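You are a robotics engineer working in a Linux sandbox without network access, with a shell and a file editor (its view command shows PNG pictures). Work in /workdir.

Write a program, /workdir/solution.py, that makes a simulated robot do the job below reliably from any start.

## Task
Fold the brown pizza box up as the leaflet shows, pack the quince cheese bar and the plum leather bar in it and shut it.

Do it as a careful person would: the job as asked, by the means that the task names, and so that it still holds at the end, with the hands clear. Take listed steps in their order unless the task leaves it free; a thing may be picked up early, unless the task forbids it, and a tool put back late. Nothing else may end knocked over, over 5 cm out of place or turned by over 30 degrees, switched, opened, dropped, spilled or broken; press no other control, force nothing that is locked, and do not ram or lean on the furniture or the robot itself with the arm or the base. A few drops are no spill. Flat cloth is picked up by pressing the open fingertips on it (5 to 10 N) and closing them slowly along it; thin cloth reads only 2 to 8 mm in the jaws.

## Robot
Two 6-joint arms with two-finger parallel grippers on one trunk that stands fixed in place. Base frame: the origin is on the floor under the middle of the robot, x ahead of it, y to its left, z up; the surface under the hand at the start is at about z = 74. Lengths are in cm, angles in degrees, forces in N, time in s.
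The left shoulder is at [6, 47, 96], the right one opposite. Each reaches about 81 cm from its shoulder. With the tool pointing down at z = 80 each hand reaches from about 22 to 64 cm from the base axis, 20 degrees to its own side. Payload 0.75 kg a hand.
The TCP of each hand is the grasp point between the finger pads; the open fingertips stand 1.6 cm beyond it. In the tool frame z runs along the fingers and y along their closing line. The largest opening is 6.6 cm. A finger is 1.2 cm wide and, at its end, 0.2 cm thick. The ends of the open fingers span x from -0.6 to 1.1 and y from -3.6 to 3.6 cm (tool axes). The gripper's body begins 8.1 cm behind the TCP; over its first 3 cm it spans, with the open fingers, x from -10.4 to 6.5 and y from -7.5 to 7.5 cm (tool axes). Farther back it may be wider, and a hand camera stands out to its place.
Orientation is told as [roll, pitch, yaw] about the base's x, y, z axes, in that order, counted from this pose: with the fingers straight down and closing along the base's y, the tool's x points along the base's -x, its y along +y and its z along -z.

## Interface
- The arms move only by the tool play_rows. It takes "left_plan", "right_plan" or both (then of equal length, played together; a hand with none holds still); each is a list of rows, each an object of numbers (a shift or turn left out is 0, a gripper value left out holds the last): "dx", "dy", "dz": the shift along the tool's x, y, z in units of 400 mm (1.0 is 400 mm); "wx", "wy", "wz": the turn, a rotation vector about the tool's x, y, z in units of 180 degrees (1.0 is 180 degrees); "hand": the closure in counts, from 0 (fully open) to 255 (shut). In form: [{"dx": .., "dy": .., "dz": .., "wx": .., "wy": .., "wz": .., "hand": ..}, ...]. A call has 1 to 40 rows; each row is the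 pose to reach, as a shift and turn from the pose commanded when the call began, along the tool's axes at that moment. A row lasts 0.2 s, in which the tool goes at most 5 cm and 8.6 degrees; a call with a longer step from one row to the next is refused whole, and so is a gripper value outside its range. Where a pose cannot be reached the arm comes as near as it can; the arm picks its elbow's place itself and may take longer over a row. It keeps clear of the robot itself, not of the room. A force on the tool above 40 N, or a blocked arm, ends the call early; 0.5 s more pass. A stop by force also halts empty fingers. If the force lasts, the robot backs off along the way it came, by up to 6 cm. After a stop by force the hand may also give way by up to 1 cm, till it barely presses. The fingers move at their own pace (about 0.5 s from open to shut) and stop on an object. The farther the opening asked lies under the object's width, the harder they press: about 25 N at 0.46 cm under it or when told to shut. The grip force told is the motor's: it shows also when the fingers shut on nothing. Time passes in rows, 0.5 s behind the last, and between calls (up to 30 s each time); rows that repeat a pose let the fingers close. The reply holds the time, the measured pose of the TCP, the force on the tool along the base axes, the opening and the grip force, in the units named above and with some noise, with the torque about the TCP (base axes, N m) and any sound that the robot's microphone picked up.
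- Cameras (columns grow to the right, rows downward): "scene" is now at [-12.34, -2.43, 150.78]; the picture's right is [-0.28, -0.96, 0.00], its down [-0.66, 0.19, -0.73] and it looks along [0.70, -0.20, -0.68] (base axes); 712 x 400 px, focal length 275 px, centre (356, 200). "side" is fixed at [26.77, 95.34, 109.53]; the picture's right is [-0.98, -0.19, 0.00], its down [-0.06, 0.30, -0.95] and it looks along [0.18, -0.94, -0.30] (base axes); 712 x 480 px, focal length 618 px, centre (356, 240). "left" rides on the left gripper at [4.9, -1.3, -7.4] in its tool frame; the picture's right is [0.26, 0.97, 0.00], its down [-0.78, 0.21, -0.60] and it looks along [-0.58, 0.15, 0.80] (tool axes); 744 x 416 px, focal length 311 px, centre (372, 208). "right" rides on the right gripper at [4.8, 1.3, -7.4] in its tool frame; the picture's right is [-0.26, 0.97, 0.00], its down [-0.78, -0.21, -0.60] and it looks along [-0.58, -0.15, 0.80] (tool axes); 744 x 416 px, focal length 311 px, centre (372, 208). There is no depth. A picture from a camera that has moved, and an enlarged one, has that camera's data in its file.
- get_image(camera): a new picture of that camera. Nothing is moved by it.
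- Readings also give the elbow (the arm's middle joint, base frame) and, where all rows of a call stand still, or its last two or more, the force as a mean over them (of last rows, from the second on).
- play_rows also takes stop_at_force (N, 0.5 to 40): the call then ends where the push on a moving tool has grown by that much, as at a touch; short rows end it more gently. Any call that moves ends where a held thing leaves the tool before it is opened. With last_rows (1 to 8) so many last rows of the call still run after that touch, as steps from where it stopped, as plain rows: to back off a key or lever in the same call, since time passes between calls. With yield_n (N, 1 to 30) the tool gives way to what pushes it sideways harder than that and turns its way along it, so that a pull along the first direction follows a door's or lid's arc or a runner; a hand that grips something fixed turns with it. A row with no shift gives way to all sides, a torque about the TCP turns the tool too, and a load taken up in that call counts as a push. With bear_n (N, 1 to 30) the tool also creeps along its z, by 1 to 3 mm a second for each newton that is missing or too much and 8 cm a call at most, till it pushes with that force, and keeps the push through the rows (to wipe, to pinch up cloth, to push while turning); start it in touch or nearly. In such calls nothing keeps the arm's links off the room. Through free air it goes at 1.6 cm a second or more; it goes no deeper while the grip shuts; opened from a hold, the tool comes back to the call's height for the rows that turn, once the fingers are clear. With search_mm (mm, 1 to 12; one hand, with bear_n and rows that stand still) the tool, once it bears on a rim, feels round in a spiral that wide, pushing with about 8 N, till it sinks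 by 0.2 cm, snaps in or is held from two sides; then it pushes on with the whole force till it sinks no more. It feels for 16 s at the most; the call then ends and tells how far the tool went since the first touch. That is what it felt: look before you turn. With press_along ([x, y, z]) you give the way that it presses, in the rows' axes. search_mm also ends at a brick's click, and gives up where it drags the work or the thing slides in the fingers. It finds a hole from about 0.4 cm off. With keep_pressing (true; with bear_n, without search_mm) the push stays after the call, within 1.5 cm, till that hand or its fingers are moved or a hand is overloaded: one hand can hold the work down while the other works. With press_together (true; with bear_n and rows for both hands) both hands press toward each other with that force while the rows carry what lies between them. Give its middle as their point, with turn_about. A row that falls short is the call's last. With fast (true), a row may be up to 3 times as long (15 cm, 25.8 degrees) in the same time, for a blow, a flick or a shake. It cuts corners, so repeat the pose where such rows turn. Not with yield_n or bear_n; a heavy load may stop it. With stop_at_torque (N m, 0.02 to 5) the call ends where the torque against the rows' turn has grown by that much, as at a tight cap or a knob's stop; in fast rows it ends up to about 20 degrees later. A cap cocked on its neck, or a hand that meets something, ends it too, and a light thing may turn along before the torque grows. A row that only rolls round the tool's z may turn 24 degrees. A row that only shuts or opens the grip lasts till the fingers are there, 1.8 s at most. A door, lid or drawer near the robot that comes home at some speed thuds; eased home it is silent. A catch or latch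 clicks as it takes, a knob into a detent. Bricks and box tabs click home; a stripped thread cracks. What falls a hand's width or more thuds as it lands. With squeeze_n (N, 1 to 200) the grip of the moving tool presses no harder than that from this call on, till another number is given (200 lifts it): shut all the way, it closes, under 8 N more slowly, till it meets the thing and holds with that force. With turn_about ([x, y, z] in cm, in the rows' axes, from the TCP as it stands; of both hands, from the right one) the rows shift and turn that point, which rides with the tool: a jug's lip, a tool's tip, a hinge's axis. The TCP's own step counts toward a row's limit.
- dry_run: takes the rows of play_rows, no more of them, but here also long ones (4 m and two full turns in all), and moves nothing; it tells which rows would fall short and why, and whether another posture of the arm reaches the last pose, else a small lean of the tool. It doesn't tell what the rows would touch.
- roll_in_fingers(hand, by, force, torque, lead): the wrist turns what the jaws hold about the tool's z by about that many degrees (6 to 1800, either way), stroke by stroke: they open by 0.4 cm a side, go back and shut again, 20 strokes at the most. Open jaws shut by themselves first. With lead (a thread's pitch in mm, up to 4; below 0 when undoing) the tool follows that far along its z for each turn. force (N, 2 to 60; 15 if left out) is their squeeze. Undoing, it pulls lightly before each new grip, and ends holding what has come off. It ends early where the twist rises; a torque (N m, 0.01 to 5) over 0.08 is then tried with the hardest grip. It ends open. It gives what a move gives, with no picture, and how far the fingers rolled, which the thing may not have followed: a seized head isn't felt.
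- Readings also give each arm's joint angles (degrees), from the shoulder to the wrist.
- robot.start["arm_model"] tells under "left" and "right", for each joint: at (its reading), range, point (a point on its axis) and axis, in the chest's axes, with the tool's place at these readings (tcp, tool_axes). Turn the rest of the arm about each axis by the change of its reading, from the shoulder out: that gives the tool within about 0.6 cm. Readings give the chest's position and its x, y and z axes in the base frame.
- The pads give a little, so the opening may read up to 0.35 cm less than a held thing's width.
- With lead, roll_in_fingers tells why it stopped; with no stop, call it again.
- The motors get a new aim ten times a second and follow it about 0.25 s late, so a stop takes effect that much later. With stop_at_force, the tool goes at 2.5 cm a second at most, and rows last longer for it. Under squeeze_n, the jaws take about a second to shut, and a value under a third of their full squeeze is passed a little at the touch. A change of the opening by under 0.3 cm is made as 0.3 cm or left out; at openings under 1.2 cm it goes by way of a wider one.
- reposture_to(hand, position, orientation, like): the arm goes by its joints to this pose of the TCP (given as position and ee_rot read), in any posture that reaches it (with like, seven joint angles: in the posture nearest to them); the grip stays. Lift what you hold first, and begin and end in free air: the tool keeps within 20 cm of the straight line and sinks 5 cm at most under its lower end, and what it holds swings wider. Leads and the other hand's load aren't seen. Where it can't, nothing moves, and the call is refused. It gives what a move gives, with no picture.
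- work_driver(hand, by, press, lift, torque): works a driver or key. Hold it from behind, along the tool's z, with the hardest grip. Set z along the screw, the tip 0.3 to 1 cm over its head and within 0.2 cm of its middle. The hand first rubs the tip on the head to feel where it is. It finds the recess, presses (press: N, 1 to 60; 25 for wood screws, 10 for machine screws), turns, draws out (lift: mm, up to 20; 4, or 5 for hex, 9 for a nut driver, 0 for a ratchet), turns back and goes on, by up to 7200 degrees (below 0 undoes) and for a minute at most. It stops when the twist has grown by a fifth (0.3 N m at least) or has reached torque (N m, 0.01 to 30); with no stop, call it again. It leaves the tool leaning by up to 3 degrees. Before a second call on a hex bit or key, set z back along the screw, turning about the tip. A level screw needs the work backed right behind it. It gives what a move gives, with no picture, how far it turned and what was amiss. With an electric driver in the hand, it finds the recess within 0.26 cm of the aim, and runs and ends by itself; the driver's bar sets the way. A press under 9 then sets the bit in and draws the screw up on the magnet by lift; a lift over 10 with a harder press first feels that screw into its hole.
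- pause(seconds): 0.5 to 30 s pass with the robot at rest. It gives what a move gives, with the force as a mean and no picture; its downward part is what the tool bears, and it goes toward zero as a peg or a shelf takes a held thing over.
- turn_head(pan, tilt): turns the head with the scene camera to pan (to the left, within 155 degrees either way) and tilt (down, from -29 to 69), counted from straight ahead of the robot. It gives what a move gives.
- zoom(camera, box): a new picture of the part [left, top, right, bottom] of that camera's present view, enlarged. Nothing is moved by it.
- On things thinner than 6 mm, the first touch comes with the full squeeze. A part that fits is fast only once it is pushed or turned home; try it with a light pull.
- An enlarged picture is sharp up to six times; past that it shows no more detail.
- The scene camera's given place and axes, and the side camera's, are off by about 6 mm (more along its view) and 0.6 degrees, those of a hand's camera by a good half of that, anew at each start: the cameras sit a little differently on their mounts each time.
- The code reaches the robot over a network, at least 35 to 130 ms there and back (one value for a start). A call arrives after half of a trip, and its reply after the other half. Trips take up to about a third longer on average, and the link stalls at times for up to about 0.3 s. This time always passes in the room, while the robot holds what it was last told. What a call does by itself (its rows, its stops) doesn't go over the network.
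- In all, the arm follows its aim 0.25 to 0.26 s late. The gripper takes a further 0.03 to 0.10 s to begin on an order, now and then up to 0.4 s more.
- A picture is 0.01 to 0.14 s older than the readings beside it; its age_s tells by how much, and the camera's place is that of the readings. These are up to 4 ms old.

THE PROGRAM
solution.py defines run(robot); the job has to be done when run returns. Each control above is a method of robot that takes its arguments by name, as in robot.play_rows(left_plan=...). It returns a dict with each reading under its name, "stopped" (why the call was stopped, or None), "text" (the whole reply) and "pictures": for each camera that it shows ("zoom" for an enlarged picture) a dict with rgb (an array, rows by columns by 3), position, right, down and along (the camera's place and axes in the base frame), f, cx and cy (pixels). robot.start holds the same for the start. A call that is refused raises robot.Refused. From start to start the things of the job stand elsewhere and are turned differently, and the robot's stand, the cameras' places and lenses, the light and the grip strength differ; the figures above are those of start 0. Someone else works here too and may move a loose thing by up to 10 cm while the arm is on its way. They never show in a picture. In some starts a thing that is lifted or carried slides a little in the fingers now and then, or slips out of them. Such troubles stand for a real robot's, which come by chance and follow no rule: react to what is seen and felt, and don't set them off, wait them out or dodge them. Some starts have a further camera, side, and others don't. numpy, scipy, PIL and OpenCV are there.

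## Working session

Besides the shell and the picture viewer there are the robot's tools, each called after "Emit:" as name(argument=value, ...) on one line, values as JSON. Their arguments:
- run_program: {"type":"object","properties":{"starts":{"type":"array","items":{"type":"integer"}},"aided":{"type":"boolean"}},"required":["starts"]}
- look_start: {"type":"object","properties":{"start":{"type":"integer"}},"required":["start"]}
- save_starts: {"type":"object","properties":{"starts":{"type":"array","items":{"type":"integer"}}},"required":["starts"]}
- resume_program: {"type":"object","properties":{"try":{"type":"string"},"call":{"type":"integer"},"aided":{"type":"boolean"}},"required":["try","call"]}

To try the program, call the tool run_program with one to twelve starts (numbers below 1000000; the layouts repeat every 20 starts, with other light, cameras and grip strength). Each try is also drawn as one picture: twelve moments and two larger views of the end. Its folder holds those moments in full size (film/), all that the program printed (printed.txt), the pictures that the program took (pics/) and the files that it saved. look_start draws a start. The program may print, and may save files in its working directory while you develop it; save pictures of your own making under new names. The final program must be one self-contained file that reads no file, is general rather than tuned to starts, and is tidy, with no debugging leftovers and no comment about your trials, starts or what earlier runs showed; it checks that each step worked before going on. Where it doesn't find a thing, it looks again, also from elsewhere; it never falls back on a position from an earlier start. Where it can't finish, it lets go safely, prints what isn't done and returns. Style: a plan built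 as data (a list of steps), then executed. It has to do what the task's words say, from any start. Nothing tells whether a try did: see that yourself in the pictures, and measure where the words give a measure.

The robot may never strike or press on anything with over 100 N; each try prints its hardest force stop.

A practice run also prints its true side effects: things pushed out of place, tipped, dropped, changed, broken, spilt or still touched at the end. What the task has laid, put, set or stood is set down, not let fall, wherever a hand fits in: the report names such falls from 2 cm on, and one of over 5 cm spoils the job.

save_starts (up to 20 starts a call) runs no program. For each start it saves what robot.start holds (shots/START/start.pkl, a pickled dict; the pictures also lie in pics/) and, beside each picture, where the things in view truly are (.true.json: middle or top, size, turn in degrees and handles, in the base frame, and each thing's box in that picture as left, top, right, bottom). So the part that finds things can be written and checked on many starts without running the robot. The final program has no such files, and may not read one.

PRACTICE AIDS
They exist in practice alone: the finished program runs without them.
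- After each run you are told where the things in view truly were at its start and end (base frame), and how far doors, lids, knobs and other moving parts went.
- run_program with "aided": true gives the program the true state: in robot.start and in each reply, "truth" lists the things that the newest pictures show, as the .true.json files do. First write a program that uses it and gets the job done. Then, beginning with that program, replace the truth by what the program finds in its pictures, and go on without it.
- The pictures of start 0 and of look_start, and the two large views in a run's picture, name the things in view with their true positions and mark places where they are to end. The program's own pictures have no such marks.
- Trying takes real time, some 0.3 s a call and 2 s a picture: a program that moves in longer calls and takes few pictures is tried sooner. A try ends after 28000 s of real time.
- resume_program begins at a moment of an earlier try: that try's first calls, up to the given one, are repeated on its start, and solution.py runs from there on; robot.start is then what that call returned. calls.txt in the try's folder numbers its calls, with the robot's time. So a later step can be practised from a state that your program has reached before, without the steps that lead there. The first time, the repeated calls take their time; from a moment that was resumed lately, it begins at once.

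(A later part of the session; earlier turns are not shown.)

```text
truly, at the end (base frame, cm): brown pizza box middle [35.0, -12.3, 74.1], turned 5.0 degrees; quince cheese bar middle [38.4, -11.8, 75.1], turned -171.0 degrees; brown pizza box inside top [35.0, -12.1, 74.3], turned 5.0 degrees; plum leather bar middle [32.3, -12.3, 75.1], turned -175.0 degrees; brown pizza box wall top middle [35.7, -20.6, 80.0], turned to 82.2 degrees (shut 90.0, open 0.0); brown pizza box lid flap middle [32.2, 18.5, 79.6], turned to 74.8 degrees (shut 90.0, open 0.0); brown pizza box left front ear middle [30.5, -21.1, 77.1], turned to 89.6 degrees (shut 90.0, open 0.0); brown pizza box front wall middle [35.8, -20.9, 77.1], turned to 89.6 degrees (shut 90.0, open 0.0); brown pizza box inner wall middle [35.7, -20.2, 77.2], turned to 97.0 degrees (shut 90.0, open 0.0); brown pizza box right front ear middle [41.0, -20.1, 77.1], turned to 89.6 degrees (shut 90.0, open 0.0); brown pizza box left side middle [26.8, -13.0, 77.1], turned to 89.4 degrees (shut 90.0, open 0.0); brown pizza box left lid wing middle [25.8, 9.5, 78.4], turned to 101.5 degrees (shut 90.0, open 0.0); brown pizza box right lid wing middle [40.4, 10.8, 78.4], turned to 96.1 degrees (shut 90.0, open 0.0); brown pizza box lid middle [33.0, 10.1, 76.1], turned to -1.5 degrees (shut 90.0, open 0.0); brown pizza box right side middle [43.1, -11.5, 77.1], turned to 89.5 degrees (shut 90.0, open 0.0); brown pizza box left back ear middle [29.0, -4.6, 77.1], turned to 91.8 degrees (shut 90.0, open 0.0)
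truly, parts that move: brown pizza box left side turns from 90 (shut) to 0 (open) degrees: -0 at the start, -0 to 153.2 on the way, 89.4 at the end; brown pizza box inner wall turns from 90 (shut) to 0 (open) degrees: -0 at the start, -0.1 to 112 on the way, 97 at the end; brown pizza box left back ear turns from 90 (shut) to 0 (open) degrees: 0 at the start, -42.1 to 172 on the way, 91.8 at the end; brown pizza box left front ear turns from 90 (shut) to 0 (open) degrees: -0 at the start, -41.8 to 172 on the way, 89.6 at the end; brown pizza box wall top turns from 90 (shut) to 0 (open) degrees: -0 at the start, -0.3 to 96.5 on the way, 82.2 at the end; brown pizza box right front ear turns from 90 (shut) to 0 (open) degrees: -0 at the start, -46.7 to 172 on the way, 89.6 at the end; brown pizza box back wall turns from 90 (shut) to 0 (open) degrees: -0 at the start, -2.4 to 12.6 on the way, 8.9 at the end; brown pizza box front wall turns from 90 (shut) to 0 (open) degrees: -0 at the start, -1.9 to 90.4 on the way, 89.6 at the end
[648] Could not shut the lid at this go: stopped in row 6 (left hand): the force on the tool passed its limit at 43 N (the readings are 
[675] Could not shut the lid at this go: stopped in row 6 (left hand): the force on the tool passed its limit at 49 N (the readings are 
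[692] Could not shut the lid at this go: stopped in row 6 (left hand): the force on the tool passed its limit at 49 N (the readings are 
[708] Could not shut the lid at this go: stopped in row 6 (left hand): the force on the tool passed its limit at 46 N (the readings are 
[714] Not done: shut the lid

start 15: the program ran to its end; ended at 1370 s after 693 calls; force stops 5, the hardest at 72 N; side effects: none; picture: runs/077_start15/film.png
truly, at the start (base frame, cm): brown pizza box middle [36.3, 11.7, 74.1], turned 7.0 degrees; quince cheese bar middle [29.8, -12.3, 74.8], turned -104.0 degrees; brown pizza box inside top [36.3, 11.9, 74.3], turned 7.0 degrees; plum leather bar middle [49.9, -21.0, 74.8], turned 31.0 degrees; brown pizza box left side middle [25.3, 10.3, 74.1], turned to -0.0 degrees (shut 90.0, open 0.0); brown pizza box front wall middle [37.8, 0.3, 74.1], turned to -0.0 degrees (shut 90.0, open 0.0); brown pizza box left front ear middle [26.8, -0.8, 74.1], turned to -0.0 degrees (shut 90.0, open 0.0); brown pizza box back wall middle [34.8, 23.2, 74.1], turned to -0.0 degrees (shut 90.0, open 0.0); brown pizza box right side middle [47.3, 13.2, 74.1], turned to -0.0 degrees (shut 90.0, open 0.0); brown pizza box wall top middle [38.2, -3.0, 74.1], turned to -0.0 degrees (shut 90.0, open 0.0); brown pizza box left back ear middle [23.9, 21.5, 74.1], turned to 0.0 degrees (shut 90.0, open 0.0); brown pizza box right front ear middle [48.7, 2.0, 74.1], turned to -0.0 degrees (shut 90.0, open 0.0); brown pizza box inner wall middle [38.6, -6.1, 74.1], turned to -0.0 degrees (shut 90.0, open 0.0); brown pizza box right back ear middle [45.8, 24.3, 74.1], turned to 0.0 degrees (shut 90.0, open 0.0); pizza box leaflet middle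 [62.9, 16.6, 87.3], turned -75.0 degrees; brown pizza box lid middle [33.4, 34.2, 74.1], turned to 0.0 degrees (shut 90.0, open 0.0)
truly, at the end (base frame, cm): brown pizza box middle [36.2, -11.9, 74.1], turned 5.0 degrees; quince cheese bar middle [39.4, -10.8, 75.1], turned 9.0 degrees; brown pizza box inside top [36.2, -11.7, 74.3], turned 5.0 degrees; plum leather bar middle [33.2, -11.6, 75.1], turned 6.0 degrees; brown pizza box wall top middle [37.0, -20.2, 80.0], turned to 79.9 degrees (shut 90.0, open 0.0); brown pizza box lid flap middle [33.3, 19.0, 79.9], turned to 70.9 degrees (shut 90.0, open 0.0); brown pizza box left front ear middle [31.8, -20.7, 77.1], turned to 89.6 degrees (shut 90.0, open 0.0); brown pizza box front wall middle [37.1, -20.5, 77.1], turned to 89.6 degrees (shut 90.0, open 0.0); brown pizza box inner wall middle [37.0, -19.8, 77.2], turned to 99.3 degrees (shut 90.0, open 0.0); brown pizza box right front ear middle [42.3, -19.7, 77.1], turned to 89.6 degrees (shut 90.0, open 0.0); brown pizza box left side middle [28.0, -12.7, 77.1], turned to 88.8 degrees (shut 90.0, open 0.0); brown pizza box left lid wing middle [26.4, 9.8, 78.6], turned to 90.3 degrees (shut 90.0, open 0.0); brown pizza box right lid wing middle [41.6, 11.2, 78.6], turned to 92.5 degrees (shut 90.0, open 0.0); brown pizza box lid middle [34.1, 10.5, 76.3], turned to -1.8 degrees (shut 90.0, open 0.0); brown pizza box right side middle [44.4, -11.1, 77.1], turned to 89.0 degrees (shut 90.0, open 0.0); brown pizza box left back ear middle [30.2, -4.2, 77.1], turned to 91.5 degrees (shut 90.0, open 0.0)
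truly, parts that move: brown pizza box left side turns from 90 (shut) to 0 (open) degrees: -0 at the start, -0 to 150.4 on the way, 88.8 at the end; brown pizza box front wall turns from 90 (shut) to 0 (open) degrees: -0 at the start, -1.3 to 90.4 on the way, 89.6 at the end; brown pizza box left front ear turns from 90 (shut) to 0 (open) degrees: -0 at the start, -30.1 to 172 on the way, 89.6 at the end; brown pizza box back wall turns from 90 (shut) to 0 (open) degrees: -0 at the start, -2.4 to 13.3 on the way, 9.9 at the end; brown pizza box right side turns from 90 (shut) to 0 (open) degrees: -0 at the start, -0 to 152.5 on the way, 89 at the end; brown pizza box wall top turns from 90 (shut) to 0 (open) degrees: -0 at the start, -0.3 to 92.6 on the way, 79.9 at the end; brown pizza box left back ear turns from 90 (shut) to 0 (open) degrees: 0 at the start, -30.3 to 172 on the way, 91.5 at the end; brown pizza box right front ear turns from 90 (shut) to 0 (open) degrees: -0 at the start, -38.3 to 172 on the way, 89.6 at the end
[630] Could not shut the lid at this go: stopped in row 3 (left hand): the force on the tool passed its limit at 57 N (the readings are 
[660] Could not shut the lid at this go: stopped in row 3 (left hand): the force on the tool passed its limit at 46 N (the readings are 
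[678] Could not shut the lid at this go: stopped in row 3 (left hand): the force on the tool passed its limit at 59 N (the readings are 
[688] Could not shut the lid at this go: the box does not look as it should
[693] Could not shut the lid at this go: the box does not look as it should
[693] Not done: shut the lid

start 6: the program ran to its end; ended at 1289 s after 669 calls; force stops 3, the hardest at 54 N; side effects: none; picture: runs/077_start6/film.png
truly, at the start (base frame, cm): brown pizza box middle [42.8, 10.5, 74.1], turned 11.0 degrees; quince cheese bar middle [29.0, -19.1, 74.8], turned -59.0 degrees; brown pizza box inside top [42.7, 10.7, 74.3], turned 11.0 degrees; plum leather bar middle [62.1, -18.6, 74.8], turned -124.0 degrees; brown pizza box left side middle [31.9, 8.3, 74.1], turned to -0.0 degrees (shut 90.0, open 0.0); brown pizza box left back ear middle [29.7, 19.4, 74.1], turned to 0.0 degrees (shut 90.0, open 0.0); brown pizza box left front ear middle [34.2, -2.7, 74.1], turned to -0.0 degrees (shut 90.0, open 0.0); brown pizza box back wall middle [40.5, 21.9, 74.1], turned to -0.0 degrees (shut 90.0, open 0.0); brown pizza box left lid wing middle [28.4, 31.1, 74.1], turned to 0.0 degrees (shut 90.0, open 0.0); brown pizza box front wall middle [45.1, -0.8, 74.1], turned to -0.0 degrees (shut 90.0, open 0.0); brown pizza box wall top middle [45.7, -4.0, 74.1], turned to -0.0 degrees (shut 90.0, open 0.0); brown pizza box lid middle [38.3, 32.7, 74.1], turned to 0.0 degrees (shut 90.0, open 0.0); brown pizza box inner wall middle [46.4, -7.1, 74.1], turned to -0.0 degrees (shut 90.0, open 0.0); brown pizza box right side middle [53.6, 12.7, 74.1], turned to -0.0 degrees (shut 90.0, open 0.0); brown pizza box right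 back ear middle [51.4, 23.8, 74.1], turned to 0.0 degrees (shut 90.0, open 0.0)
truly, at the end (base frame, cm): brown pizza box middle [35.3, -11.8, 74.1], turned 7.0 degrees; quince cheese bar middle [38.6, -11.4, 75.1], turned 5.0 degrees; brown pizza box inside top [35.2, -11.6, 74.3], turned 7.0 degrees; plum leather bar middle [32.4, -11.9, 75.1], turned -175.0 degrees; brown pizza box wall top middle [36.2, -20.1, 80.0], turned to 82.5 degrees (shut 90.0, open 0.0); brown pizza box lid flap middle [31.6, 18.8, 79.8], turned to 73.7 degrees (shut 90.0, open 0.0); brown pizza box left front ear middle [31.0, -20.7, 77.1], turned to 89.6 degrees (shut 90.0, open 0.0); brown pizza box front wall middle [36.3, -20.4, 77.1], turned to 89.6 degrees (shut 90.0, open 0.0); brown pizza box inner wall middle [36.2, -19.7, 77.2], turned to 96.7 degrees (shut 90.0, open 0.0); brown pizza box right front ear middle [41.4, -19.5, 77.1], turned to 89.6 degrees (shut 90.0, open 0.0); brown pizza box left side middle [27.1, -12.8, 77.1], turned to 88.9 degrees (shut 90.0, open 0.0); brown pizza box right lid wing middle [40.1, 11.4, 78.6], turned to 94.2 degrees (shut 90.0, open 0.0); brown pizza box left lid wing middle [25.4, 9.7, 78.5], turned to 101.4 degrees (shut 90.0, open 0.0); brown pizza box lid middle [32.6, 10.5, 76.3], turned to -1.6 degrees (shut 90.0, open 0.0); brown pizza box right side middle [43.3, -10.8, 77.1], turned to 90.0 degrees (shut 90.0, open 0.0); brown pizza box left back ear middle [29.0, -4.2, 77.1], turned to 91.2 degrees (shut 90.0, open 0.0)
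truly, parts that move: brown pizza box left side turns from 90 (shut) to 0 (open) degrees: -0 at the start, -0 to 150.2 on the way, 88.9 at the end; brown pizza box left back ear turns from 90 (shut) to 0 (open) degrees: 0 at the start, -30.1 to 172 on the way, 91.2 at the end; brown pizza box left front ear turns from 90 (shut) to 0 (open) degrees: -0 at the start, -29.9 to 172 on the way, 89.6 at the end; brown pizza box back wall turns from 90 (shut) to 0 (open) degrees: -0 at the start, -3.2 to 13.2 on the way, 9.7 at the end; brown pizza box left lid wing turns from 90 (shut) to 0 (open) degrees: 0 at the start, 0 to 172 on the way, 101.4 at the end; brown pizza box front wall turns from 90 (shut) to 0 (open) degrees: -0 at the start, -10.4 to 90.4 on the way, 89.6 at the end; brown pizza box wall top turns from 90 (shut) to 0 (open) degrees: -0 at the start, -0.3 to 97.1 on the way, 82.5 at the end; brown pizza box lid turns from 90 (shut) to 0 (open) degrees: 0 at the start, -1.6 to 10.1 on the way, -1.6 at the end
[623] Could not shut the lid at this go: stopped in row 2 (left hand): the force on the tool passed its limit at 54 N (the readings are 
[649] Could not shut the lid at this go: stopped in row 6 (left hand): the force on the tool passed its limit at 40 N (the readings are 
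[659] Could not shut the lid at this go: the box does not look as it should
[664] Could not shut the lid at this go: the box does not look as it should
[669] Could not shut the lid at this go: the box does not look as it should
[669] Not done: shut the lid

start 8: the program ran to its end; ended at 1387 s after 714 calls; force stops 5, the hardest at 67 N; side effects: none; picture: runs/077_start8/film.png
truly, at the start (base frame, cm): brown pizza box middle [26.9, 13.7, 74.1], turned 16.0 degrees; quince cheese bar middle [39.1, -27.9, 74.8], turned 62.0 degrees; brown pizza box inside top [26.8, 13.9, 74.3], turned 16.0 degrees; plum leather bar middle [40.9, -17.2, 74.8], turned -83.0 degrees; brown pizza box right side middle [37.5, 16.7, 74.1], turned to -0.0 degrees (shut 90.0, open 0.0); brown pizza box right front ear middle [40.5, 5.9, 74.1], turned to -0.0 degrees (shut 90.0, open 0.0); brown pizza box front wall middle [30.0, 2.6, 74.1], turned to -0.0 degrees (shut 90.0, open 0.0); brown pizza box wall top middle [30.9, -0.5, 74.1], turned to -0.0 degrees (shut 90.0, open 0.0); brown pizza box inner wall middle [31.7, -3.6, 74.1], turned to -0.0 degrees (shut 90.0, open 0.0); brown pizza box right back ear middle [34.5, 27.6, 74.1], turned to 0.0 degrees (shut 90.0, open 0.0); brown pizza box back wall middle [23.8, 24.9, 74.1], turned to -0.0 degrees (shut 90.0, open 0.0); brown pizza box left side middle [16.2, 10.8, 74.1], turned to -0.0 degrees (shut 90.0, open 0.0); brown pizza box left front ear middle [19.3, -0.1, 74.1], turned to -0.0 degrees (shut 90.0, open 0.0); brown pizza box left back ear middle [13.2, 21.6, 74.1], turned to 0.0 degrees (shut 90.0, open 0.0); pizza box leaflet middle [66.2, 7.8, 87.3], turned -82.0 degrees; brown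 pizza box lid middle [20.8, 35.5, 74.1], turned to 0.0 degrees (shut 90.0, open 0.0)
truly, at the end (base frame, cm): brown pizza box middle [36.2, -12.2, 74.1], turned 7.0 degrees; quince cheese bar middle [39.2, -11.5, 75.1], turned 9.0 degrees; brown pizza box inside top [36.2, -12.0, 74.3], turned 7.0 degrees; plum leather bar middle [33.4, -12.3, 75.1], turned 8.0 degrees; brown pizza box wall top middle [37.2, -20.5, 80.0], turned to 83.9 degrees (shut 90.0, open 0.0); brown pizza box left front ear middle [31.9, -21.1, 77.1], turned to 89.6 degrees (shut 90.0, open 0.0); brown pizza box lid flap middle [32.6, 18.5, 79.6], turned to 73.4 degrees (shut 90.0, open 0.0); brown pizza box front wall middle [37.2, -20.8, 77.1], turned to 89.5 degrees (shut 90.0, open 0.0); brown pizza box inner wall middle [37.1, -20.1, 77.2], turned to 95.4 degrees (shut 90.0, open 0.0); brown pizza box right front ear middle [42.4, -19.9, 77.1], turned to 89.6 degrees (shut 90.0, open 0.0); brown pizza box left side middle [28.1, -13.1, 77.1], turned to 89.0 degrees (shut 90.0, open 0.0); brown pizza box left lid wing middle [26.3, 9.3, 78.4], turned to 99.7 degrees (shut 90.0, open 0.0); brown pizza box right lid wing middle [41.1, 11.1, 78.5], turned to 93.3 degrees (shut 90.0, open 0.0); brown pizza box lid middle [33.6, 10.1, 76.2], turned to -1.9 degrees (shut 90.0, open 0.0); brown pizza box right side middle [44.3, -11.3, 77.1], turned to 89.5 degrees (shut 90.0, open 0.0); brown pizza box left back ear middle [30.0, -4.6, 77.1], turned to 91.1 degrees (shut 90.0, open 0.0)
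truly, parts that move: brown pizza box right side turns from 90 (shut) to 0 (open) degrees: -0 at the start, -0 to 154.6 on the way, 89.5 at the end; brown pizza box right front ear turns from 90 (shut) to 0 (open) degrees: -0 at the start, -45.9 to 172 on the way, 89.6 at the end; brown pizza box front wall turns from 90 (shut) to 0 (open) degrees: -0 at the start, -2 to 90.5 on the way, 89.5 at the end; brown pizza box wall top turns from 90 (shut) to 0 (open) degrees: -0 at the start, -0.3 to 97.1 on the way, 83.9 at the end; brown pizza box inner wall turns from 90 (shut) to 0 (open) degrees: -0 at the start, -0.6 to 107.5 on the way, 95.4 at the end; brown pizza box right back ear turns from 90 (shut) to 0 (open) degrees: 0 at the start, -46.2 to 172 on the way, 90.5 at the end; brown pizza box back wall turns from 90 (shut) to 0 (open) degrees: -0 at the start, -2.4 to 12.8 on the way, 9.4 at the end; brown pizza box left side turns from 90 (shut) to 0 (open) degrees: -0 at the start, -0 to 150.1 on the way, 89 at the end
[639] Could not shut the lid at this go: stopped in row 3 (left hand): the force on the tool passed its limit at 60 N (the readings are 
[663] Could not shut the lid at this go: stopped in row 2 (left hand): the force on the tool passed its limit at 64 N (the readings are 
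[681] Could not shut the lid at this go: stopped in row 2 (left hand): the force on the tool passed its limit at 57 N (the readings are 
[707] Could not shut the lid at this go: stopped in row 2 (left hand): the force on the tool passed its limit at 48 N (the readings are 
[714] Not done: shut the lid

start 9: the program ran to its end; ended at 1408 s after 746 calls; force stops 3, the hardest at 68 N; side effects: none; picture: runs/077_start9/film.png
truly, at the start (base frame, cm): brown pizza box middle [30.3, 10.4, 74.1], turned -27.0 degrees; quince cheese bar middle [61.7, -12.6, 74.8], turned -15.0 degrees; brown pizza box inside top [30.4, 10.5, 74.3], turned -27.0 degrees; plum leather bar middle [28.6, -20.2, 74.8], turned 46.0 degrees; brown pizza box right side middle [40.2, 5.4, 74.1], turned to -0.0 degrees (shut 90.0, open 0.0); brown pizza box back wall middle [35.6, 20.7, 74.1], turned to -0.0 degrees (shut 90.0, open 0.0); brown pizza box front wall middle [25.1, 0.0, 74.1], turned to -0.0 degrees (shut 90.0, open 0.0); brown pizza box right back ear middle [45.3, 15.4, 74.1], turned to 0.0 degrees (shut 90.0, open 0.0); brown pizza box left side middle [20.5, 15.4, 74.1], turned to -0.0 degrees (shut 90.0, open 0.0); brown pizza box right front ear middle [35.1, -4.7, 74.1], turned to -0.0 degrees (shut 90.0, open 0.0); brown pizza box wall top middle [23.7, -2.8, 74.1], turned to -0.0 degrees (shut 90.0, open 0.0); brown pizza box left back ear middle [25.6, 25.4, 74.1], turned to 0.0 degrees (shut 90.0, open 0.0); brown pizza box left front ear middle [15.4, 5.3, 74.1], turned to -0.0 degrees (shut 90.0, open 0.0); brown pizza box inner wall middle [22.2, -5.7, 74.1], turned to -0.0 degrees (shut 90.0, open 0.0); brown pizza box lid middle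 [40.5, 30.6, 74.1], turned to 0.0 degrees (shut 90.0, open 0.0); brown pizza box right lid wing middle [49.6, 26.4, 74.1], turned to 0.0 degrees (shut 90.0, open 0.0)
truly, at the end (base frame, cm): brown pizza box middle [34.4, -12.4, 74.1], turned 5.0 degrees; quince cheese bar middle [38.1, -10.9, 75.1], turned -169.0 degrees; brown pizza box inside top [34.4, -12.2, 74.3], turned 5.0 degrees; plum leather bar middle [31.9, -12.9, 75.1], turned 5.0 degrees; brown pizza box wall top middle [35.2, -20.7, 80.0], turned to 83.3 degrees (shut 90.0, open 0.0); brown pizza box left front ear middle [29.9, -21.2, 77.1], turned to 89.6 degrees (shut 90.0, open 0.0); brown pizza box lid flap middle [31.4, 18.5, 79.7], turned to 68.9 degrees (shut 90.0, open 0.0); brown pizza box front wall middle [35.2, -21.0, 77.1], turned to 89.6 degrees (shut 90.0, open 0.0); brown pizza box inner wall middle [35.1, -20.3, 77.2], turned to 95.9 degrees (shut 90.0, open 0.0); brown pizza box right front ear middle [40.3, -20.2, 77.0], turned to 89.6 degrees (shut 90.0, open 0.0); brown pizza box left side middle [26.2, -13.2, 77.1], turned to 88.9 degrees (shut 90.0, open 0.0); brown pizza box right lid wing middle [39.7, 10.7, 78.5], turned to 94.6 degrees (shut 90.0, open 0.0); brown pizza box left lid wing middle [24.6, 9.3, 78.5], turned to 92.3 degrees (shut 90.0, open 0.0); brown pizza box lid middle [32.2, 10.0, 76.2], turned to -1.7 degrees (shut 90.0, open 0.0); brown pizza box right side middle [42.5, -11.6, 77.1], turned to 90.1 degrees (shut 90.0, open 0.0); brown pizza box left back ear middle [28.3, -4.7, 77.1], turned to 90.9 degrees (shut 90.0, open 0.0)
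truly, parts that move: brown pizza box right side turns from 90 (shut) to 0 (open) degrees: -0 at the start, -0 to 155.6 on the way, 90.1 at the end; brown pizza box back wall turns from 90 (shut) to 0 (open) degrees: -0 at the start, -3.3 to 12.6 on the way, 9.5 at the end; brown pizza box front wall turns from 90 (shut) to 0 (open) degrees: -0 at the start, -9.4 to 90.4 on the way, 89.6 at the end; brown pizza box right back ear turns from 90 (shut) to 0 (open) degrees: 0 at the start, -49.7 to 172 on the way, 91.9 at the end; brown pizza box left side turns from 90 (shut) to 0 (open) degrees: -0 at the start, -0 to 151.3 on the way, 88.9 at the end; brown pizza box right front ear turns from 90 (shut) to 0 (open) degrees: -0 at the start, -49.3 to 172 on the way, 89.6 at the end; brown pizza box wall top turns from 90 (shut) to 0 (open) degrees: -0 at the start, -0.3 to 96.1 on the way, 83.3 at the end; brown pizza box left back ear turns from 90 (shut) to 0 (open) degrees: 0 at the start, -34.1 to 172 on the way, 90.9 at the end
[303] Could not fold the near side up at this go: stopped in row 33 (right hand): the force on the tool passed its limit at 40 N (the re
[331] Could not fold the near side up at this go: stopped (right hand): the held thing left the tool; the commanded pose is now the meas
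[671] Could not pack the plum leather bar at this go: the plum leather bar is not between the fingers
[691] Could not pack the plum leather bar at this go: stopped in row 1 (right hand): the force on the tool passed its limit at 40 N (the
[721] Could not shut the lid at this go: stopped in row 2 (left hand): the force on the tool passed its limit at 68 N (the readings are 
[731] Could not shut the lid at this go: the box does not look as it should
[736] Could not shut the lid at this go: the box does not look as it should
[741] Could not shut the lid at this go: the box does not look as it should
[746] Could not shut the lid at this go: the box does not look as it should
[746] Not done: shut the lid

start 11: the program ran to its end; ended at 1310 s after 705 calls; force stops 4, the hardest at 62 N; side effects: none; picture: runs/077_start11/film.png
truly, at the start (base frame, cm): brown pizza box middle [37.1, 17.1, 74.1], turned 18.0 degrees; quince cheese bar middle [40.9, -15.6, 74.8], turned -92.0 degrees; brown pizza box inside top [37.1, 17.2, 74.3], turned 18.0 degrees; plum leather bar middle [51.7, -4.3, 74.8], turned 145.0 degrees; brown pizza box back wall middle [33.6, 28.1, 74.1], turned to -0.0 degrees (shut 90.0, open 0.0); brown pizza box left back ear middle [23.2, 24.5, 74.1], turned to 0.0 degrees (shut 90.0, open 0.0); brown pizza box right back ear middle [44.2, 31.2, 74.1], turned to 0.0 degrees (shut 90.0, open 0.0); brown pizza box left side middle [26.6, 13.7, 74.1], turned to -0.0 degrees (shut 90.0, open 0.0); brown pizza box right side middle [47.7, 20.4, 74.1], turned to -0.0 degrees (shut 90.0, open 0.0); brown pizza box left front ear middle [30.0, 3.0, 74.1], turned to -0.0 degrees (shut 90.0, open 0.0); brown pizza box lid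 middle [30.3, 38.6, 74.1], turned to 0.0 degrees (shut 90.0, open 0.0); brown pizza box front wall middle [40.6, 6.1, 74.1], turned to -0.0 degrees (shut 90.0, open 0.0); brown pizza box left lid wing middle [20.7, 36.0, 74.1], turned to 0.0 degrees (shut 90.0, open 0.0); brown pizza box right lid wing middle [39.6, 42.0, 74.1], turned to 0.0 degrees (shut 90.0, open 0.0); brown pizza box inner wall middle [42.6, -0.1, 74.1], turned to -0.0 degrees (shut 90.0, open 0.0); brown pizza box right front ear middle [51.1, 9.7, 74.1], turned to -0.0 degrees (shut 90.0, open 0.0)
truly, at the end (base frame, cm): brown pizza box middle [35.5, -12.1, 74.1], turned 6.0 degrees; quince cheese bar middle [38.9, -11.7, 75.1], turned 6.0 degrees; brown pizza box inside top [35.4, -12.0, 74.3], turned 6.0 degrees; plum leather bar middle [32.8, -11.8, 75.1], turned -174.0 degrees; brown pizza box wall top middle [36.3, -20.5, 80.0], turned to 83.2 degrees (shut 90.0, open 0.0); brown pizza box left front ear middle [31.1, -20.9, 77.1], turned to 89.6 degrees (shut 90.0, open 0.0); brown pizza box lid flap middle [32.5, 18.7, 79.9], turned to 70.9 degrees (shut 90.0, open 0.0); brown pizza box front wall middle [36.3, -20.8, 77.1], turned to 89.5 degrees (shut 90.0, open 0.0); brown pizza box inner wall middle [36.2, -20.1, 77.2], turned to 96.0 degrees (shut 90.0, open 0.0); brown pizza box right front ear middle [41.5, -19.9, 77.1], turned to 89.6 degrees (shut 90.0, open 0.0); brown pizza box left side middle [27.3, -12.9, 77.1], turned to 89.3 degrees (shut 90.0, open 0.0); brown pizza box right lid wing middle [40.8, 11.0, 78.6], turned to 93.5 degrees (shut 90.0, open 0.0); brown pizza box left lid wing middle [25.8, 9.5, 78.6], turned to 93.9 degrees (shut 90.0, open 0.0); brown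 pizza box lid middle [33.3, 10.2, 76.3], turned to -1.5 degrees (shut 90.0, open 0.0); brown pizza box right side middle [43.6, -11.3, 77.1], turned to 89.1 degrees (shut 90.0, open 0.0); brown pizza box left back ear middle [29.4, -4.4, 77.1], turned to 90.8 degrees (shut 90.0, open 0.0)
truly, parts that move: brown pizza box back wall turns from 90 (shut) to 0 (open) degrees: -0 at the start, -2.4 to 12.6 on the way, 9.7 at the end; brown pizza box left back ear turns from 90 (shut) to 0 (open) degrees: 0 at the start, -38.7 to 172 on the way, 90.8 at the end; brown pizza box right back ear turns from 90 (shut) to 0 (open) degrees: 0 at the start, -43.2 to 172 on the way, 91.5 at the end; brown pizza box left side turns from 90 (shut) to 0 (open) degrees: -0 at the start, -0 to 152 on the way, 89.3 at the end; brown pizza box right side turns from 90 (shut) to 0 (open) degrees: -0 at the start, -0 to 153.7 on the way, 89.1 at the end; brown pizza box left front ear turns from 90 (shut) to 0 (open) degrees: -0 at the start, -38.4 to 172 on the way, 89.6 at the end; brown pizza box lid turns from 90 (shut) to 0 (open) degrees: 0 at the start, -1.6 to 10.7 on the way, -1.5 at the end; brown pizza box front wall turns from 90 (shut) to 0 (open) degrees: -0 at the start, -3.2 to 90.4 on the way, 89.5 at the end
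[643] Could not shut the lid at this go: stopped in row 3 (left hand): the force on the tool passed its limit at 54 N (the readings are 
[673] Could not shut the lid at this go: stopped in row 2 (left hand): the force on the tool passed its limit at 47 N (the readings are 
[690] Could not shut the lid at this go: stopped in row 2 (left hand): the force on the tool passed its limit at 45 N (the readings are 
[700] Could not shut the lid at this go: the box does not look as it should
[705] Could not shut the lid at this go: the box does not look as it should
[705] Not done: shut the lid

start 13: the program ran to its end; ended at 1483 s after 796 calls; force stops 7, the hardest at 54 N; side effects: none; picture: runs/077_start13/film.png
truly, at the start (base frame, cm): brown pizza box middle [46.0, 1.3, 74.1], turned -4.0 degrees; quince cheese bar middle [31.7, -21.9, 74.8], turned 4.0 degrees; brown pizza box inside top [46.0, 1.5, 74.3], turned -4.0 degrees; plum leather bar middle [54.9, -30.7, 74.8], turned 13.0 degrees; brown pizza box left back ear middle [35.7, 13.2, 74.1], turned to 0.0 degrees (shut 90.0, open 0.0); brown pizza box left side middle [35.0, 2.0, 74.1], turned to -0.0 degrees (shut 90.0, open 0.0); brown pizza box back wall middle [46.7, 12.8, 74.1], turned to -0.0 degrees (shut 90.0, open 0.0); brown pizza box left lid wing middle [37.5, 24.9, 74.1], turned to 0.0 degrees (shut 90.0, open 0.0); brown pizza box left front ear middle [34.2, -9.2, 74.1], turned to -0.0 degrees (shut 90.0, open 0.0); brown pizza box lid middle [47.5, 23.9, 74.1], turned to 0.0 degrees (shut 90.0, open 0.0); brown pizza box front wall middle [45.3, -10.3, 74.1], turned to -0.0 degrees (shut 90.0, open 0.0); brown pizza box inner wall middle [44.8, -16.7,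 74.1], turned to -0.0 degrees (shut 90.0, open 0.0); brown pizza box right back ear middle [57.8, 11.8, 74.1], turned to 0.0 degrees (shut 90.0, open 0.0); brown pizza box right side middle [57.0, 0.6, 74.1], turned to -0.0 degrees (shut 90.0, open 0.0); brown pizza box wall top middle [45.0, -13.5, 74.1], turned to -0.0 degrees (shut 90.0, open 0.0); brown pizza box right lid wing middle [57.4, 23.6, 74.1], turned to 0.0 degrees (shut 90.0, open 0.0)
truly, at the end (base frame, cm): brown pizza box middle [35.1, -12.7, 74.1], turned 5.0 degrees; quince cheese bar middle [38.2, -12.4, 75.1], turned -175.0 degrees; brown pizza box inside top [35.1, -12.6, 74.3], turned 5.0 degrees; plum leather bar middle [32.3, -12.4, 75.1], turned 5.0 degrees; brown pizza box wall top middle [35.9, -21.1, 80.0], turned to 84.5 degrees (shut 90.0, open 0.0); brown pizza box lid flap middle [32.3, 18.0, 80.2], turned to 72.3 degrees (shut 90.0, open 0.0); brown pizza box left front ear middle [30.7, -21.5, 77.1], turned to 89.6 degrees (shut 90.0, open 0.0); brown pizza box front wall middle [35.9, -21.4, 77.1], turned to 89.5 degrees (shut 90.0, open 0.0); brown pizza box inner wall middle [35.9, -20.7, 77.2], turned to 94.7 degrees (shut 90.0, open 0.0); brown pizza box right front ear middle [41.1, -20.6, 77.1], turned to 89.6 degrees (shut 90.0, open 0.0); brown pizza box left side middle [27.0, -13.5, 77.1], turned to 89.0 degrees (shut 90.0, open 0.0); brown pizza box right lid wing middle [40.5, 10.3, 78.8], turned to 96.3 degrees (shut 90.0, open 0.0); brown pizza box left lid wing middle [25.8, 8.9, 78.8], turned to 99.6 degrees (shut 90.0, open 0.0); brown pizza box lid middle [33.1, 9.6, 76.5], turned to -1.7 degrees (shut 90.0, open 0.0); brown pizza box right side middle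 [43.3, -12.0, 77.1], turned to 89.2 degrees (shut 90.0, open 0.0); brown pizza box left back ear middle [29.1, -5.0, 77.1], turned to 90.9 degrees (shut 90.0, open 0.0)
truly, parts that move: brown pizza box left back ear turns from 90 (shut) to 0 (open) degrees: 0 at the start, -31 to 172 on the way, 90.9 at the end; brown pizza box left side turns from 90 (shut) to 0 (open) degrees: -0 at the start, -0 to 150.4 on the way, 89 at the end; brown pizza box back wall turns from 90 (shut) to 0 (open) degrees: -0 at the start, -2.6 to 13.7 on the way, 10.6 at the end; brown pizza box left lid wing turns from 90 (shut) to 0 (open) degrees: 0 at the start, 0 to 172 on the way, 99.6 at the end; brown pizza box left front ear turns from 90 (shut) to 0 (open) degrees: -0 at the start, -30.8 to 172 on the way, 89.6 at the end; brown pizza box lid turns from 90 (shut) to 0 (open) degrees: 0 at the start, -1.7 to 9.2 on the way, -1.7 at the end; brown pizza box front wall turns from 90 (shut) to 0 (open) degrees: -0 at the start, -2.3 to 90.4 on the way, 89.5 at the end; brown pizza box inner wall turns from 90 (shut) to 0 (open) degrees: -0 at the start, -0 to 100.8 on the way, 94.7 at the end
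[682] Could not pack the quince cheese bar at this go: the quince cheese bar is not between the fingers
[730] Could not shut the lid at this go: stopped in row 3 (left hand): the force on the tool passed its limit at 46 N (the readings are 
[757] Could not shut the lid at this go: stopped in row 3 (left hand): the force on the tool passed its limit at 46 N (the readings are 
[774] Could not shut the lid at this go: stopped in row 3 (left hand): the force on the tool passed its limit at 54 N (the readings are 
[790] Could not shut the lid at this go: stopped in row 3 (left hand): the force on the tool passed its limit at 41 N (the readings are 
[796] Not done: shut the lid

start 14: the program ran to its end; ended at 362 s after 229 calls; force stops 0; side effects: none; picture: runs/077_start14/film.png
truly, at the start (base frame, cm): brown pizza box middle [39.4, 14.0, 74.1], turned 30.0 degrees; quince cheese bar middle [35.9, -14.3, 74.8], turned -106.0 degrees; brown pizza box inside top [39.4, 14.1, 74.3], turned 30.0 degrees; plum leather bar middle [52.2, -21.8, 74.8], turned 103.0 degrees; brown pizza box left side middle [29.9, 8.4, 74.1], turned to -0.0 degrees (shut 90.0, open 0.0); brown pizza box left back ear middle [24.2, 18.1, 74.1], turned to 0.0 degrees (shut 90.0, open 0.0); brown pizza box back wall middle [33.6, 24.0, 74.1], turned to -0.0 degrees (shut 90.0, open 0.0); brown pizza box left front ear middle [35.6, -1.3, 74.1], turned to -0.0 degrees (shut 90.0, open 0.0); brown pizza box front wall middle [45.3, 4.0, 74.1], turned to -0.0 degrees (shut 90.0, open 0.0); brown pizza box right side middle [49.0, 19.6, 74.1], turned to -0.0 degrees (shut 90.0, open 0.0); brown pizza box right back ear middle [43.3, 29.3, 74.1], turned to 0.0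 degrees (shut 90.0, open 0.0); brown pizza box left lid wing middle [19.2, 28.8, 74.1], turned to 0.0 degrees (shut 90.0, open 0.0); brown pizza box wall top middle [46.9, 1.2, 74.1], turned to -0.0 degrees (shut 90.0, open 0.0); brown pizza box lid middle [28.0, 33.5, 74.1], turned to 0.0 degrees (shut 90.0, open 0.0); brown pizza box inner wall middle [48.5, -1.6, 74.1], turned to -0.0 degrees (shut 90.0, open 0.0); brown pizza box right front ear middle [54.7, 9.8, 74.1], turned to -0.0 degrees (shut 90.0, open 0.0)
truly, at the end (base frame, cm): brown pizza box middle [30.8, 28.2, 74.3], turned 36.0 degrees; quince cheese bar middle [48.2, -34.9, 74.8], turned -4.0 degrees; brown pizza box inside top [30.7, 28.4, 74.4], turned 36.0 degrees; plum leather bar middle [55.8, -22.2, 74.8], turned 179.0 degrees; brown pizza box right back ear middle [32.4, 42.8, 77.2], turned to -30.2 degrees (shut 90.0, open 0.0); brown pizza box right side middle [37.6, 33.1, 77.2], turned to 85.4 degrees (shut 90.0, open 0.0); brown pizza box back wall middle [24.0, 37.6, 74.5], turned to 3.1 degrees (shut 90.0, open 0.0); brown pizza box lid middle [17.5, 46.5, 74.5], turned to -5.4 degrees (shut 90.0, open 0.0); brown pizza box right lid wing middle [25.4, 52.7, 74.5], turned to 0.0 degrees (shut 90.0, open 0.0); brown pizza box left back ear middle [15.2, 30.9, 74.5], turned to 0.7 degrees (shut 90.0, open 0.0); brown pizza box right front ear middle [45.1, 25.1, 76.9], turned to -28.5 degrees (shut 90.0, open 0.0); brown pizza box left side middle [21.8, 21.7, 74.3], turned to 0.8 degrees (shut 90.0, open 0.0); brown pizza box left lid wing middle [9.2, 41.0, 74.5], turned to 0.1 degrees (shut 90.0, open 0.0); brown pizza box front wall middle [37.6, 18.9, 74.2], turned to 0.2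 degrees (shut 90.0, open 0.0); brown pizza box wall top middle [39.5, 16.2, 74.2], turned to 1.1 degrees (shut 90.0, open 0.0); brown pizza box lid flap middle [11.3, 55.1, 74.2], turned to 0.5 degrees (shut 90.0, open 0.0)
truly, parts that move: brown pizza box left side turns from 90 (shut) to 0 (open) degrees: -0 at the start, -0 to 0.8 on the way, 0.8 at the end; brown pizza box left back ear turns from 90 (shut) to 0 (open) degrees: 0 at the start, -0.3 to 2.7 on the way, 0.7 at the end; brown pizza box back wall turns from 90 (shut) to 0 (open) degrees: -0 at the start, -3.4 to 5.5 on the way, 3.1 at the end; brown pizza box left front ear turns from 90 (shut) to 0 (open) degrees: -0 at the start, -0 to 3 on the way, 2.8 at the end; brown pizza box front wall turns from 90 (shut) to 0 (open) degrees: -0 at the start, -9.9 to 0.8 on the way, 0.2 at the end; brown pizza box right side turns from 90 (shut) to 0 (open) degrees: -0 at the start, -0 to 155.7 on the way, 85.4 at the end; brown pizza box right back ear turns from 90 (shut) to 0 (open) degrees: 0 at the start, -50.5 to 0 on the way, -30.2 at the end; brown pizza box left lid wing turns from 90 (shut) to 0 (open) degrees: 0 at the start, 0 to 0.1 on the way, 0.1 at the end
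[217] Could not fold the near side up at this go: the right hand does not reach [38.4 17.9 83. ]
[218] Could not fold the near side up at this go: the right hand does not reach [38.4 17.9 83. ]
[219] Could not fold the near side up at this go: the right hand does not reach [38.4 17.9 83. ]
[220] Could not fold the near side up at this go: the right hand does not reach [38.4 17.9 83. ]
[221] Could not fold the near side up at this go: the right hand does not reach [38.4 17.9 83. ]
[222] Could not fold the near side up at this go: the right hand does not reach [38.4 17.9 83. ]
[223] Could not fold the near side up at this go: the right hand does not reach [38.4 17.9 83. ]
[224] Could not fold the near side up at this go: the right hand does not reach [38.4 17.9 83. ]
[225] Could not fold the near side up at this go: the right hand does not reach [38.4 17.9 83. ]
[226] Could not fold the near side up at this go: the right hand does not reach [38.5 17.9 83. ]
[227] Could not fold the near side up at this go: the right hand does not reach [38.4 17.9 83. ]
[228] Could not fold the near side up at this go: the right hand does not reach [38.4 17.9 83. ]
[229] Not done: fold the near side up; turn the back ears in; lift the end of the inner wall; turn the front ears in; roll the front wal

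start 16: the program ran to its end; ended at 889 s after 479 calls; force stops 0; side effects: none; picture: runs/077_start16/film.png
truly, at the start (base frame, cm): brown pizza box middle [32.2, 7.8, 74.1], turned 18.0 degrees; quince cheese bar middle [57.9, -11.2, 74.8], turned -58.0 degrees; brown pizza box inside top [32.1, 8.0, 74.3], turned 18.0 degrees; plum leather bar middle [41.0, -17.9, 74.8], turned -20.0 degrees; brown pizza box inner wall middle [37.7, -9.4, 74.1], turned to -0.0 degrees (shut 90.0, open 0.0); brown pizza box wall top middle [36.7, -6.3, 74.1], turned to -0.0 degrees (shut 90.0, open 0.0); brown pizza box left front ear middle [25.1, -6.3, 74.1], turned to -0.0 degrees (shut 90.0, open 0.0); brown pizza box front wall middle [35.7, -3.2, 74.1], turned to -0.0 degrees (shut 90.0, open 0.0); brown pizza box back wall middle [28.6, 18.8, 74.1], turned to -0.0 degrees (shut 90.0, open 0.0); brown pizza box right back ear middle [39.2, 21.9, 74.1], turned to 0.0 degrees (shut 90.0, open 0.0); brown pizza box right side middle [42.7, 11.2, 74.1], turned to -0.0 degrees (shut 90.0, open 0.0); brown pizza box right front ear middle [46.2, 0.5, 74.1], turned to -0.0 degrees (shut 90.0, open 0.0); brown pizza box left back ear middle [18.2, 15.1, 74.1], turned to 0.0 degrees (shut 90.0, open 0.0); brown pizza box left side middle [21.6, 4.4, 74.1], turned to -0.0 degrees (shut 90.0, open 0.0); brown pizza box lid middle [25.2, 29.3, 74.1], turned to 0.0 degrees (shut 90.0, open 0.0); brown pizza box right lid wing middle [34.6, 32.7, 74.1], turned to 0.0 degrees (shut 90.0, open 0.0)
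truly, at the end (base frame, cm): brown pizza box middle [39.4, -5.0, 74.2], turned 4.0 degrees; quince cheese bar middle [57.9, -11.2, 74.8], turned -58.0 degrees; brown pizza box inside top [39.4, -4.8, 74.3], turned 4.0 degrees; plum leather bar middle [49.4, -33.2, 74.8], turned -92.0 degrees; brown pizza box lid flap middle [37.3, 28.1, 74.2], turned to 0.1 degrees (shut 90.0, open 0.0); brown pizza box left front ear middle [31.1, -16.7, 77.0], turned to -13.0 degrees (shut 90.0, open 0.0); brown pizza box inner wall middle [40.6, -23.0, 74.2], turned to -0.3 degrees (shut 90.0, open 0.0); brown pizza box wall top middle [40.4, -19.8, 74.2], turned to 0.3 degrees (shut 90.0, open 0.0); brown pizza box left lid wing middle [28.0, 17.3, 74.2], turned to 0.1 degrees (shut 90.0, open 0.0); brown pizza box lid middle [38.0, 17.6, 74.1], turned to 0.0 degrees (shut 90.0, open 0.0); brown pizza box front wall middle [40.2, -16.6, 74.2], turned to 0.0 degrees (shut 90.0, open 0.0); brown pizza box right lid wing middle [47.9, 18.6, 74.2], turned to 0.1 degrees (shut 90.0, open 0.0); brown pizza box right front ear middle [49.5, -15.5, 77.0], turned to -20.3 degrees (shut 90.0, open 0.0); brown pizza box left side middle [31.0, -5.5, 77.1], turned to 84.9 degrees (shut 90.0, open 0.0); brown pizza box left back ear middle [29.7, 5.6, 77.0], turned to -13.2 degrees (shut 90.0, open 0.0); brown pizza box back wall middle [38.7, 6.5, 74.2], turned to -0.0 degrees (shut 90.0, open 0.0)
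truly, parts that move: brown pizza box inner wall turns from 90 (shut) to 0 (open) degrees: -0 at the start, -0.4 to 0.2 on the way, -0.3 at the end; brown pizza box wall top turns from 90 (shut) to 0 (open) degrees: -0 at the start, -0.2 to 0.5 on the way, 0.3 at the end; brown pizza box left front ear turns from 90 (shut) to 0 (open) degrees: -0 at the start, -27.9 to 0.3 on the way, -13 at the end; brown pizza box front wall turns from 90 (shut) to 0 (open) degrees: -0 at the start, -0.3 to 0.3 on the way, 0 at the end; brown pizza box back wall turns from 90 (shut) to 0 (open) degrees: -0 at the start, -0.4 to 0.6 on the way, -0 at the end; brown pizza box right back ear turns from 90 (shut) to 0 (open) degrees: 0 at the start, -41.1 to 0 on the way, -20.9 at the end; brown pizza box right side turns from 90 (shut) to 0 (open) degrees: -0 at the start, -0 to 153.1 on the way, 86.1 at the end; brown pizza box right front ear turns from 90 (shut) to 0 (open) degrees: -0 at the start, -40.8 to -0 on the way, -20.3 at the end
[479] Not done: fold the near side up; turn the back ears in; lift the end of the inner wall; turn the front ears in; roll the front wal

start 19: the program ran to its end; ended at 1367 s after 679 calls; force stops 1, the hardest at 42 N; side effects: none; picture: runs/077_start19/film.png
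truly, at the start (base frame, cm): brown pizza box middle [37.9, 13.7, 74.1], turned 21.0 degrees; quince cheese bar middle [34.3, -14.8, 74.8], turned 27.0 degrees; brown pizza box inside top [37.9, 13.9, 74.3], turned 21.0 degrees; plum leather bar middle [51.9, -11.3, 74.8], turned 68.0 degrees; brown pizza box left front ear middle [31.7, -0.8, 74.1], turned to -0.0 degrees (shut 90.0, open 0.0); brown pizza box back wall middle [33.8, 24.5, 74.1], turned to -0.0 degrees (shut 90.0, open 0.0); brown pizza box inner wall middle [44.4, -3.1, 74.1], turned to -0.0 degrees (shut 90.0, open 0.0); brown pizza box wall top middle [43.2, -0.1, 74.1], turned to -0.0 degrees (shut 90.0, open 0.0); brown pizza box right side middle [48.3, 17.7, 74.1], turned to -0.0 degrees (shut 90.0, open 0.0); brown pizza box front wall middle [42.1, 2.9, 74.1], turned to -0.0 degrees (shut 90.0, open 0.0); brown pizza box right back ear middle [44.2, 28.2, 74.1], turned to 0.0 degrees (shut 90.0, open 0.0); brown pizza box left side middle [27.6, 9.7, 74.1], turned to -0.0 degrees (shut 90.0, open 0.0); brown pizza box left back ear middle [23.6, 20.2, 74.1], turned to 0.0 degrees (shut 90.0, open 0.0); brown pizza box lid middle [29.8, 34.8, 74.1], turned to -0.0 degrees (shut 90.0, open 0.0); brown pizza box right front ear middle [52.3, 7.1, 74.1], turned to -0.0 degrees (shut 90.0, open 0.0); brown pizza box right lid wing middle [39.0, 38.7, 74.1], turned to 0.0 degrees (shut 90.0, open 0.0)
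truly, at the end (base frame, cm): brown pizza box middle [35.7, -11.8, 74.1], turned 6.0 degrees; quince cheese bar middle [38.8, -10.6, 75.1], turned 8.0 degrees; brown pizza box inside top [35.7, -11.6, 74.3], turned 6.0 degrees; plum leather bar middle [32.6, -11.8, 75.1], turned 5.0 degrees; brown pizza box wall top middle [36.6, -20.1, 80.0], turned to 82.7 degrees (shut 90.0, open 0.0); brown pizza box lid flap middle [32.3, 18.9, 79.8], turned to 73.1 degrees (shut 90.0, open 0.0); brown pizza box left front ear middle [31.4, -20.7, 77.1], turned to 89.6 degrees (shut 90.0, open 0.0); brown pizza box front wall middle [36.7, -20.4, 77.1], turned to 89.6 degrees (shut 90.0, open 0.0); brown pizza box inner wall middle [36.6, -19.7, 77.2], turned to 96.6 degrees (shut 90.0, open 0.0); brown pizza box right front ear middle [41.9, -19.5, 77.1], turned to 89.6 degrees (shut 90.0, open 0.0); brown pizza box left side middle [27.5, -12.7, 77.1], turned to 88.9 degrees (shut 90.0, open 0.0); brown pizza box right lid wing middle [40.7, 11.4, 78.6], turned to 94.2 degrees (shut 90.0, open 0.0); brown pizza box left lid wing middle [25.7, 9.7, 78.6], turned to 92.9 degrees (shut 90.0, open 0.0); brown pizza box lid middle [33.2, 10.5, 76.3], turned to -1.4 degrees (shut 90.0, open 0.0); brown pizza box right side middle [43.9, -10.9, 77.1], turned to 88.9 degrees (shut 90.0, open 0.0); brown pizza box left back ear middle [29.6, -4.3, 77.1], turned to 93.7 degrees (shut 90.0, open 0.0)
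truly, parts that move: brown pizza box left front ear turns from 90 (shut) to 0 (open) degrees: -0 at the start, -31.8 to 172 on the way, 89.6 at the end; brown pizza box back wall turns from 90 (shut) to 0 (open) degrees: -0 at the start, -3.3 to 13.3 on the way, 9.6 at the end; brown pizza box inner wall turns from 90 (shut) to 0 (open) degrees: -0 at the start, -0.1 to 108.7 on the way, 96.6 at the end; brown pizza box wall top turns from 90 (shut) to 0 (open) degrees: -0 at the start, -0.2 to 96.8 on the way, 82.7 at the end; brown pizza box right side turns from 90 (shut) to 0 (open) degrees: -0 at the start, -0 to 154.5 on the way, 88.9 at the end; brown pizza box front wall turns from 90 (shut) to 0 (open) degrees: -0 at the start, -1.4 to 90.4 on the way, 89.6 at the end; brown pizza box right back ear turns from 90 (shut) to 0 (open) degrees: 0 at the start, -46.4 to 172 on the way, 91.5 at the end; brown pizza box left side turns from 90 (shut) to 0 (open) degrees: -0 at the start, -0 to 150.5 on the way, 88.9 at the end
[654] Could not shut the lid at this go: stopped in row 3 (left hand): the force on the tool passed its limit at 42 N (the readings are 
[664] Could not shut the lid at this go: the box does not look as it should
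[669] Could not shut the lid at this go: the box does not look as it should
[674] Could not shut the lid at this go: the box does not look as it should
[679] Could not shut the lid at this go: the box does not look as it should
[679] Not done: shut the lid
```

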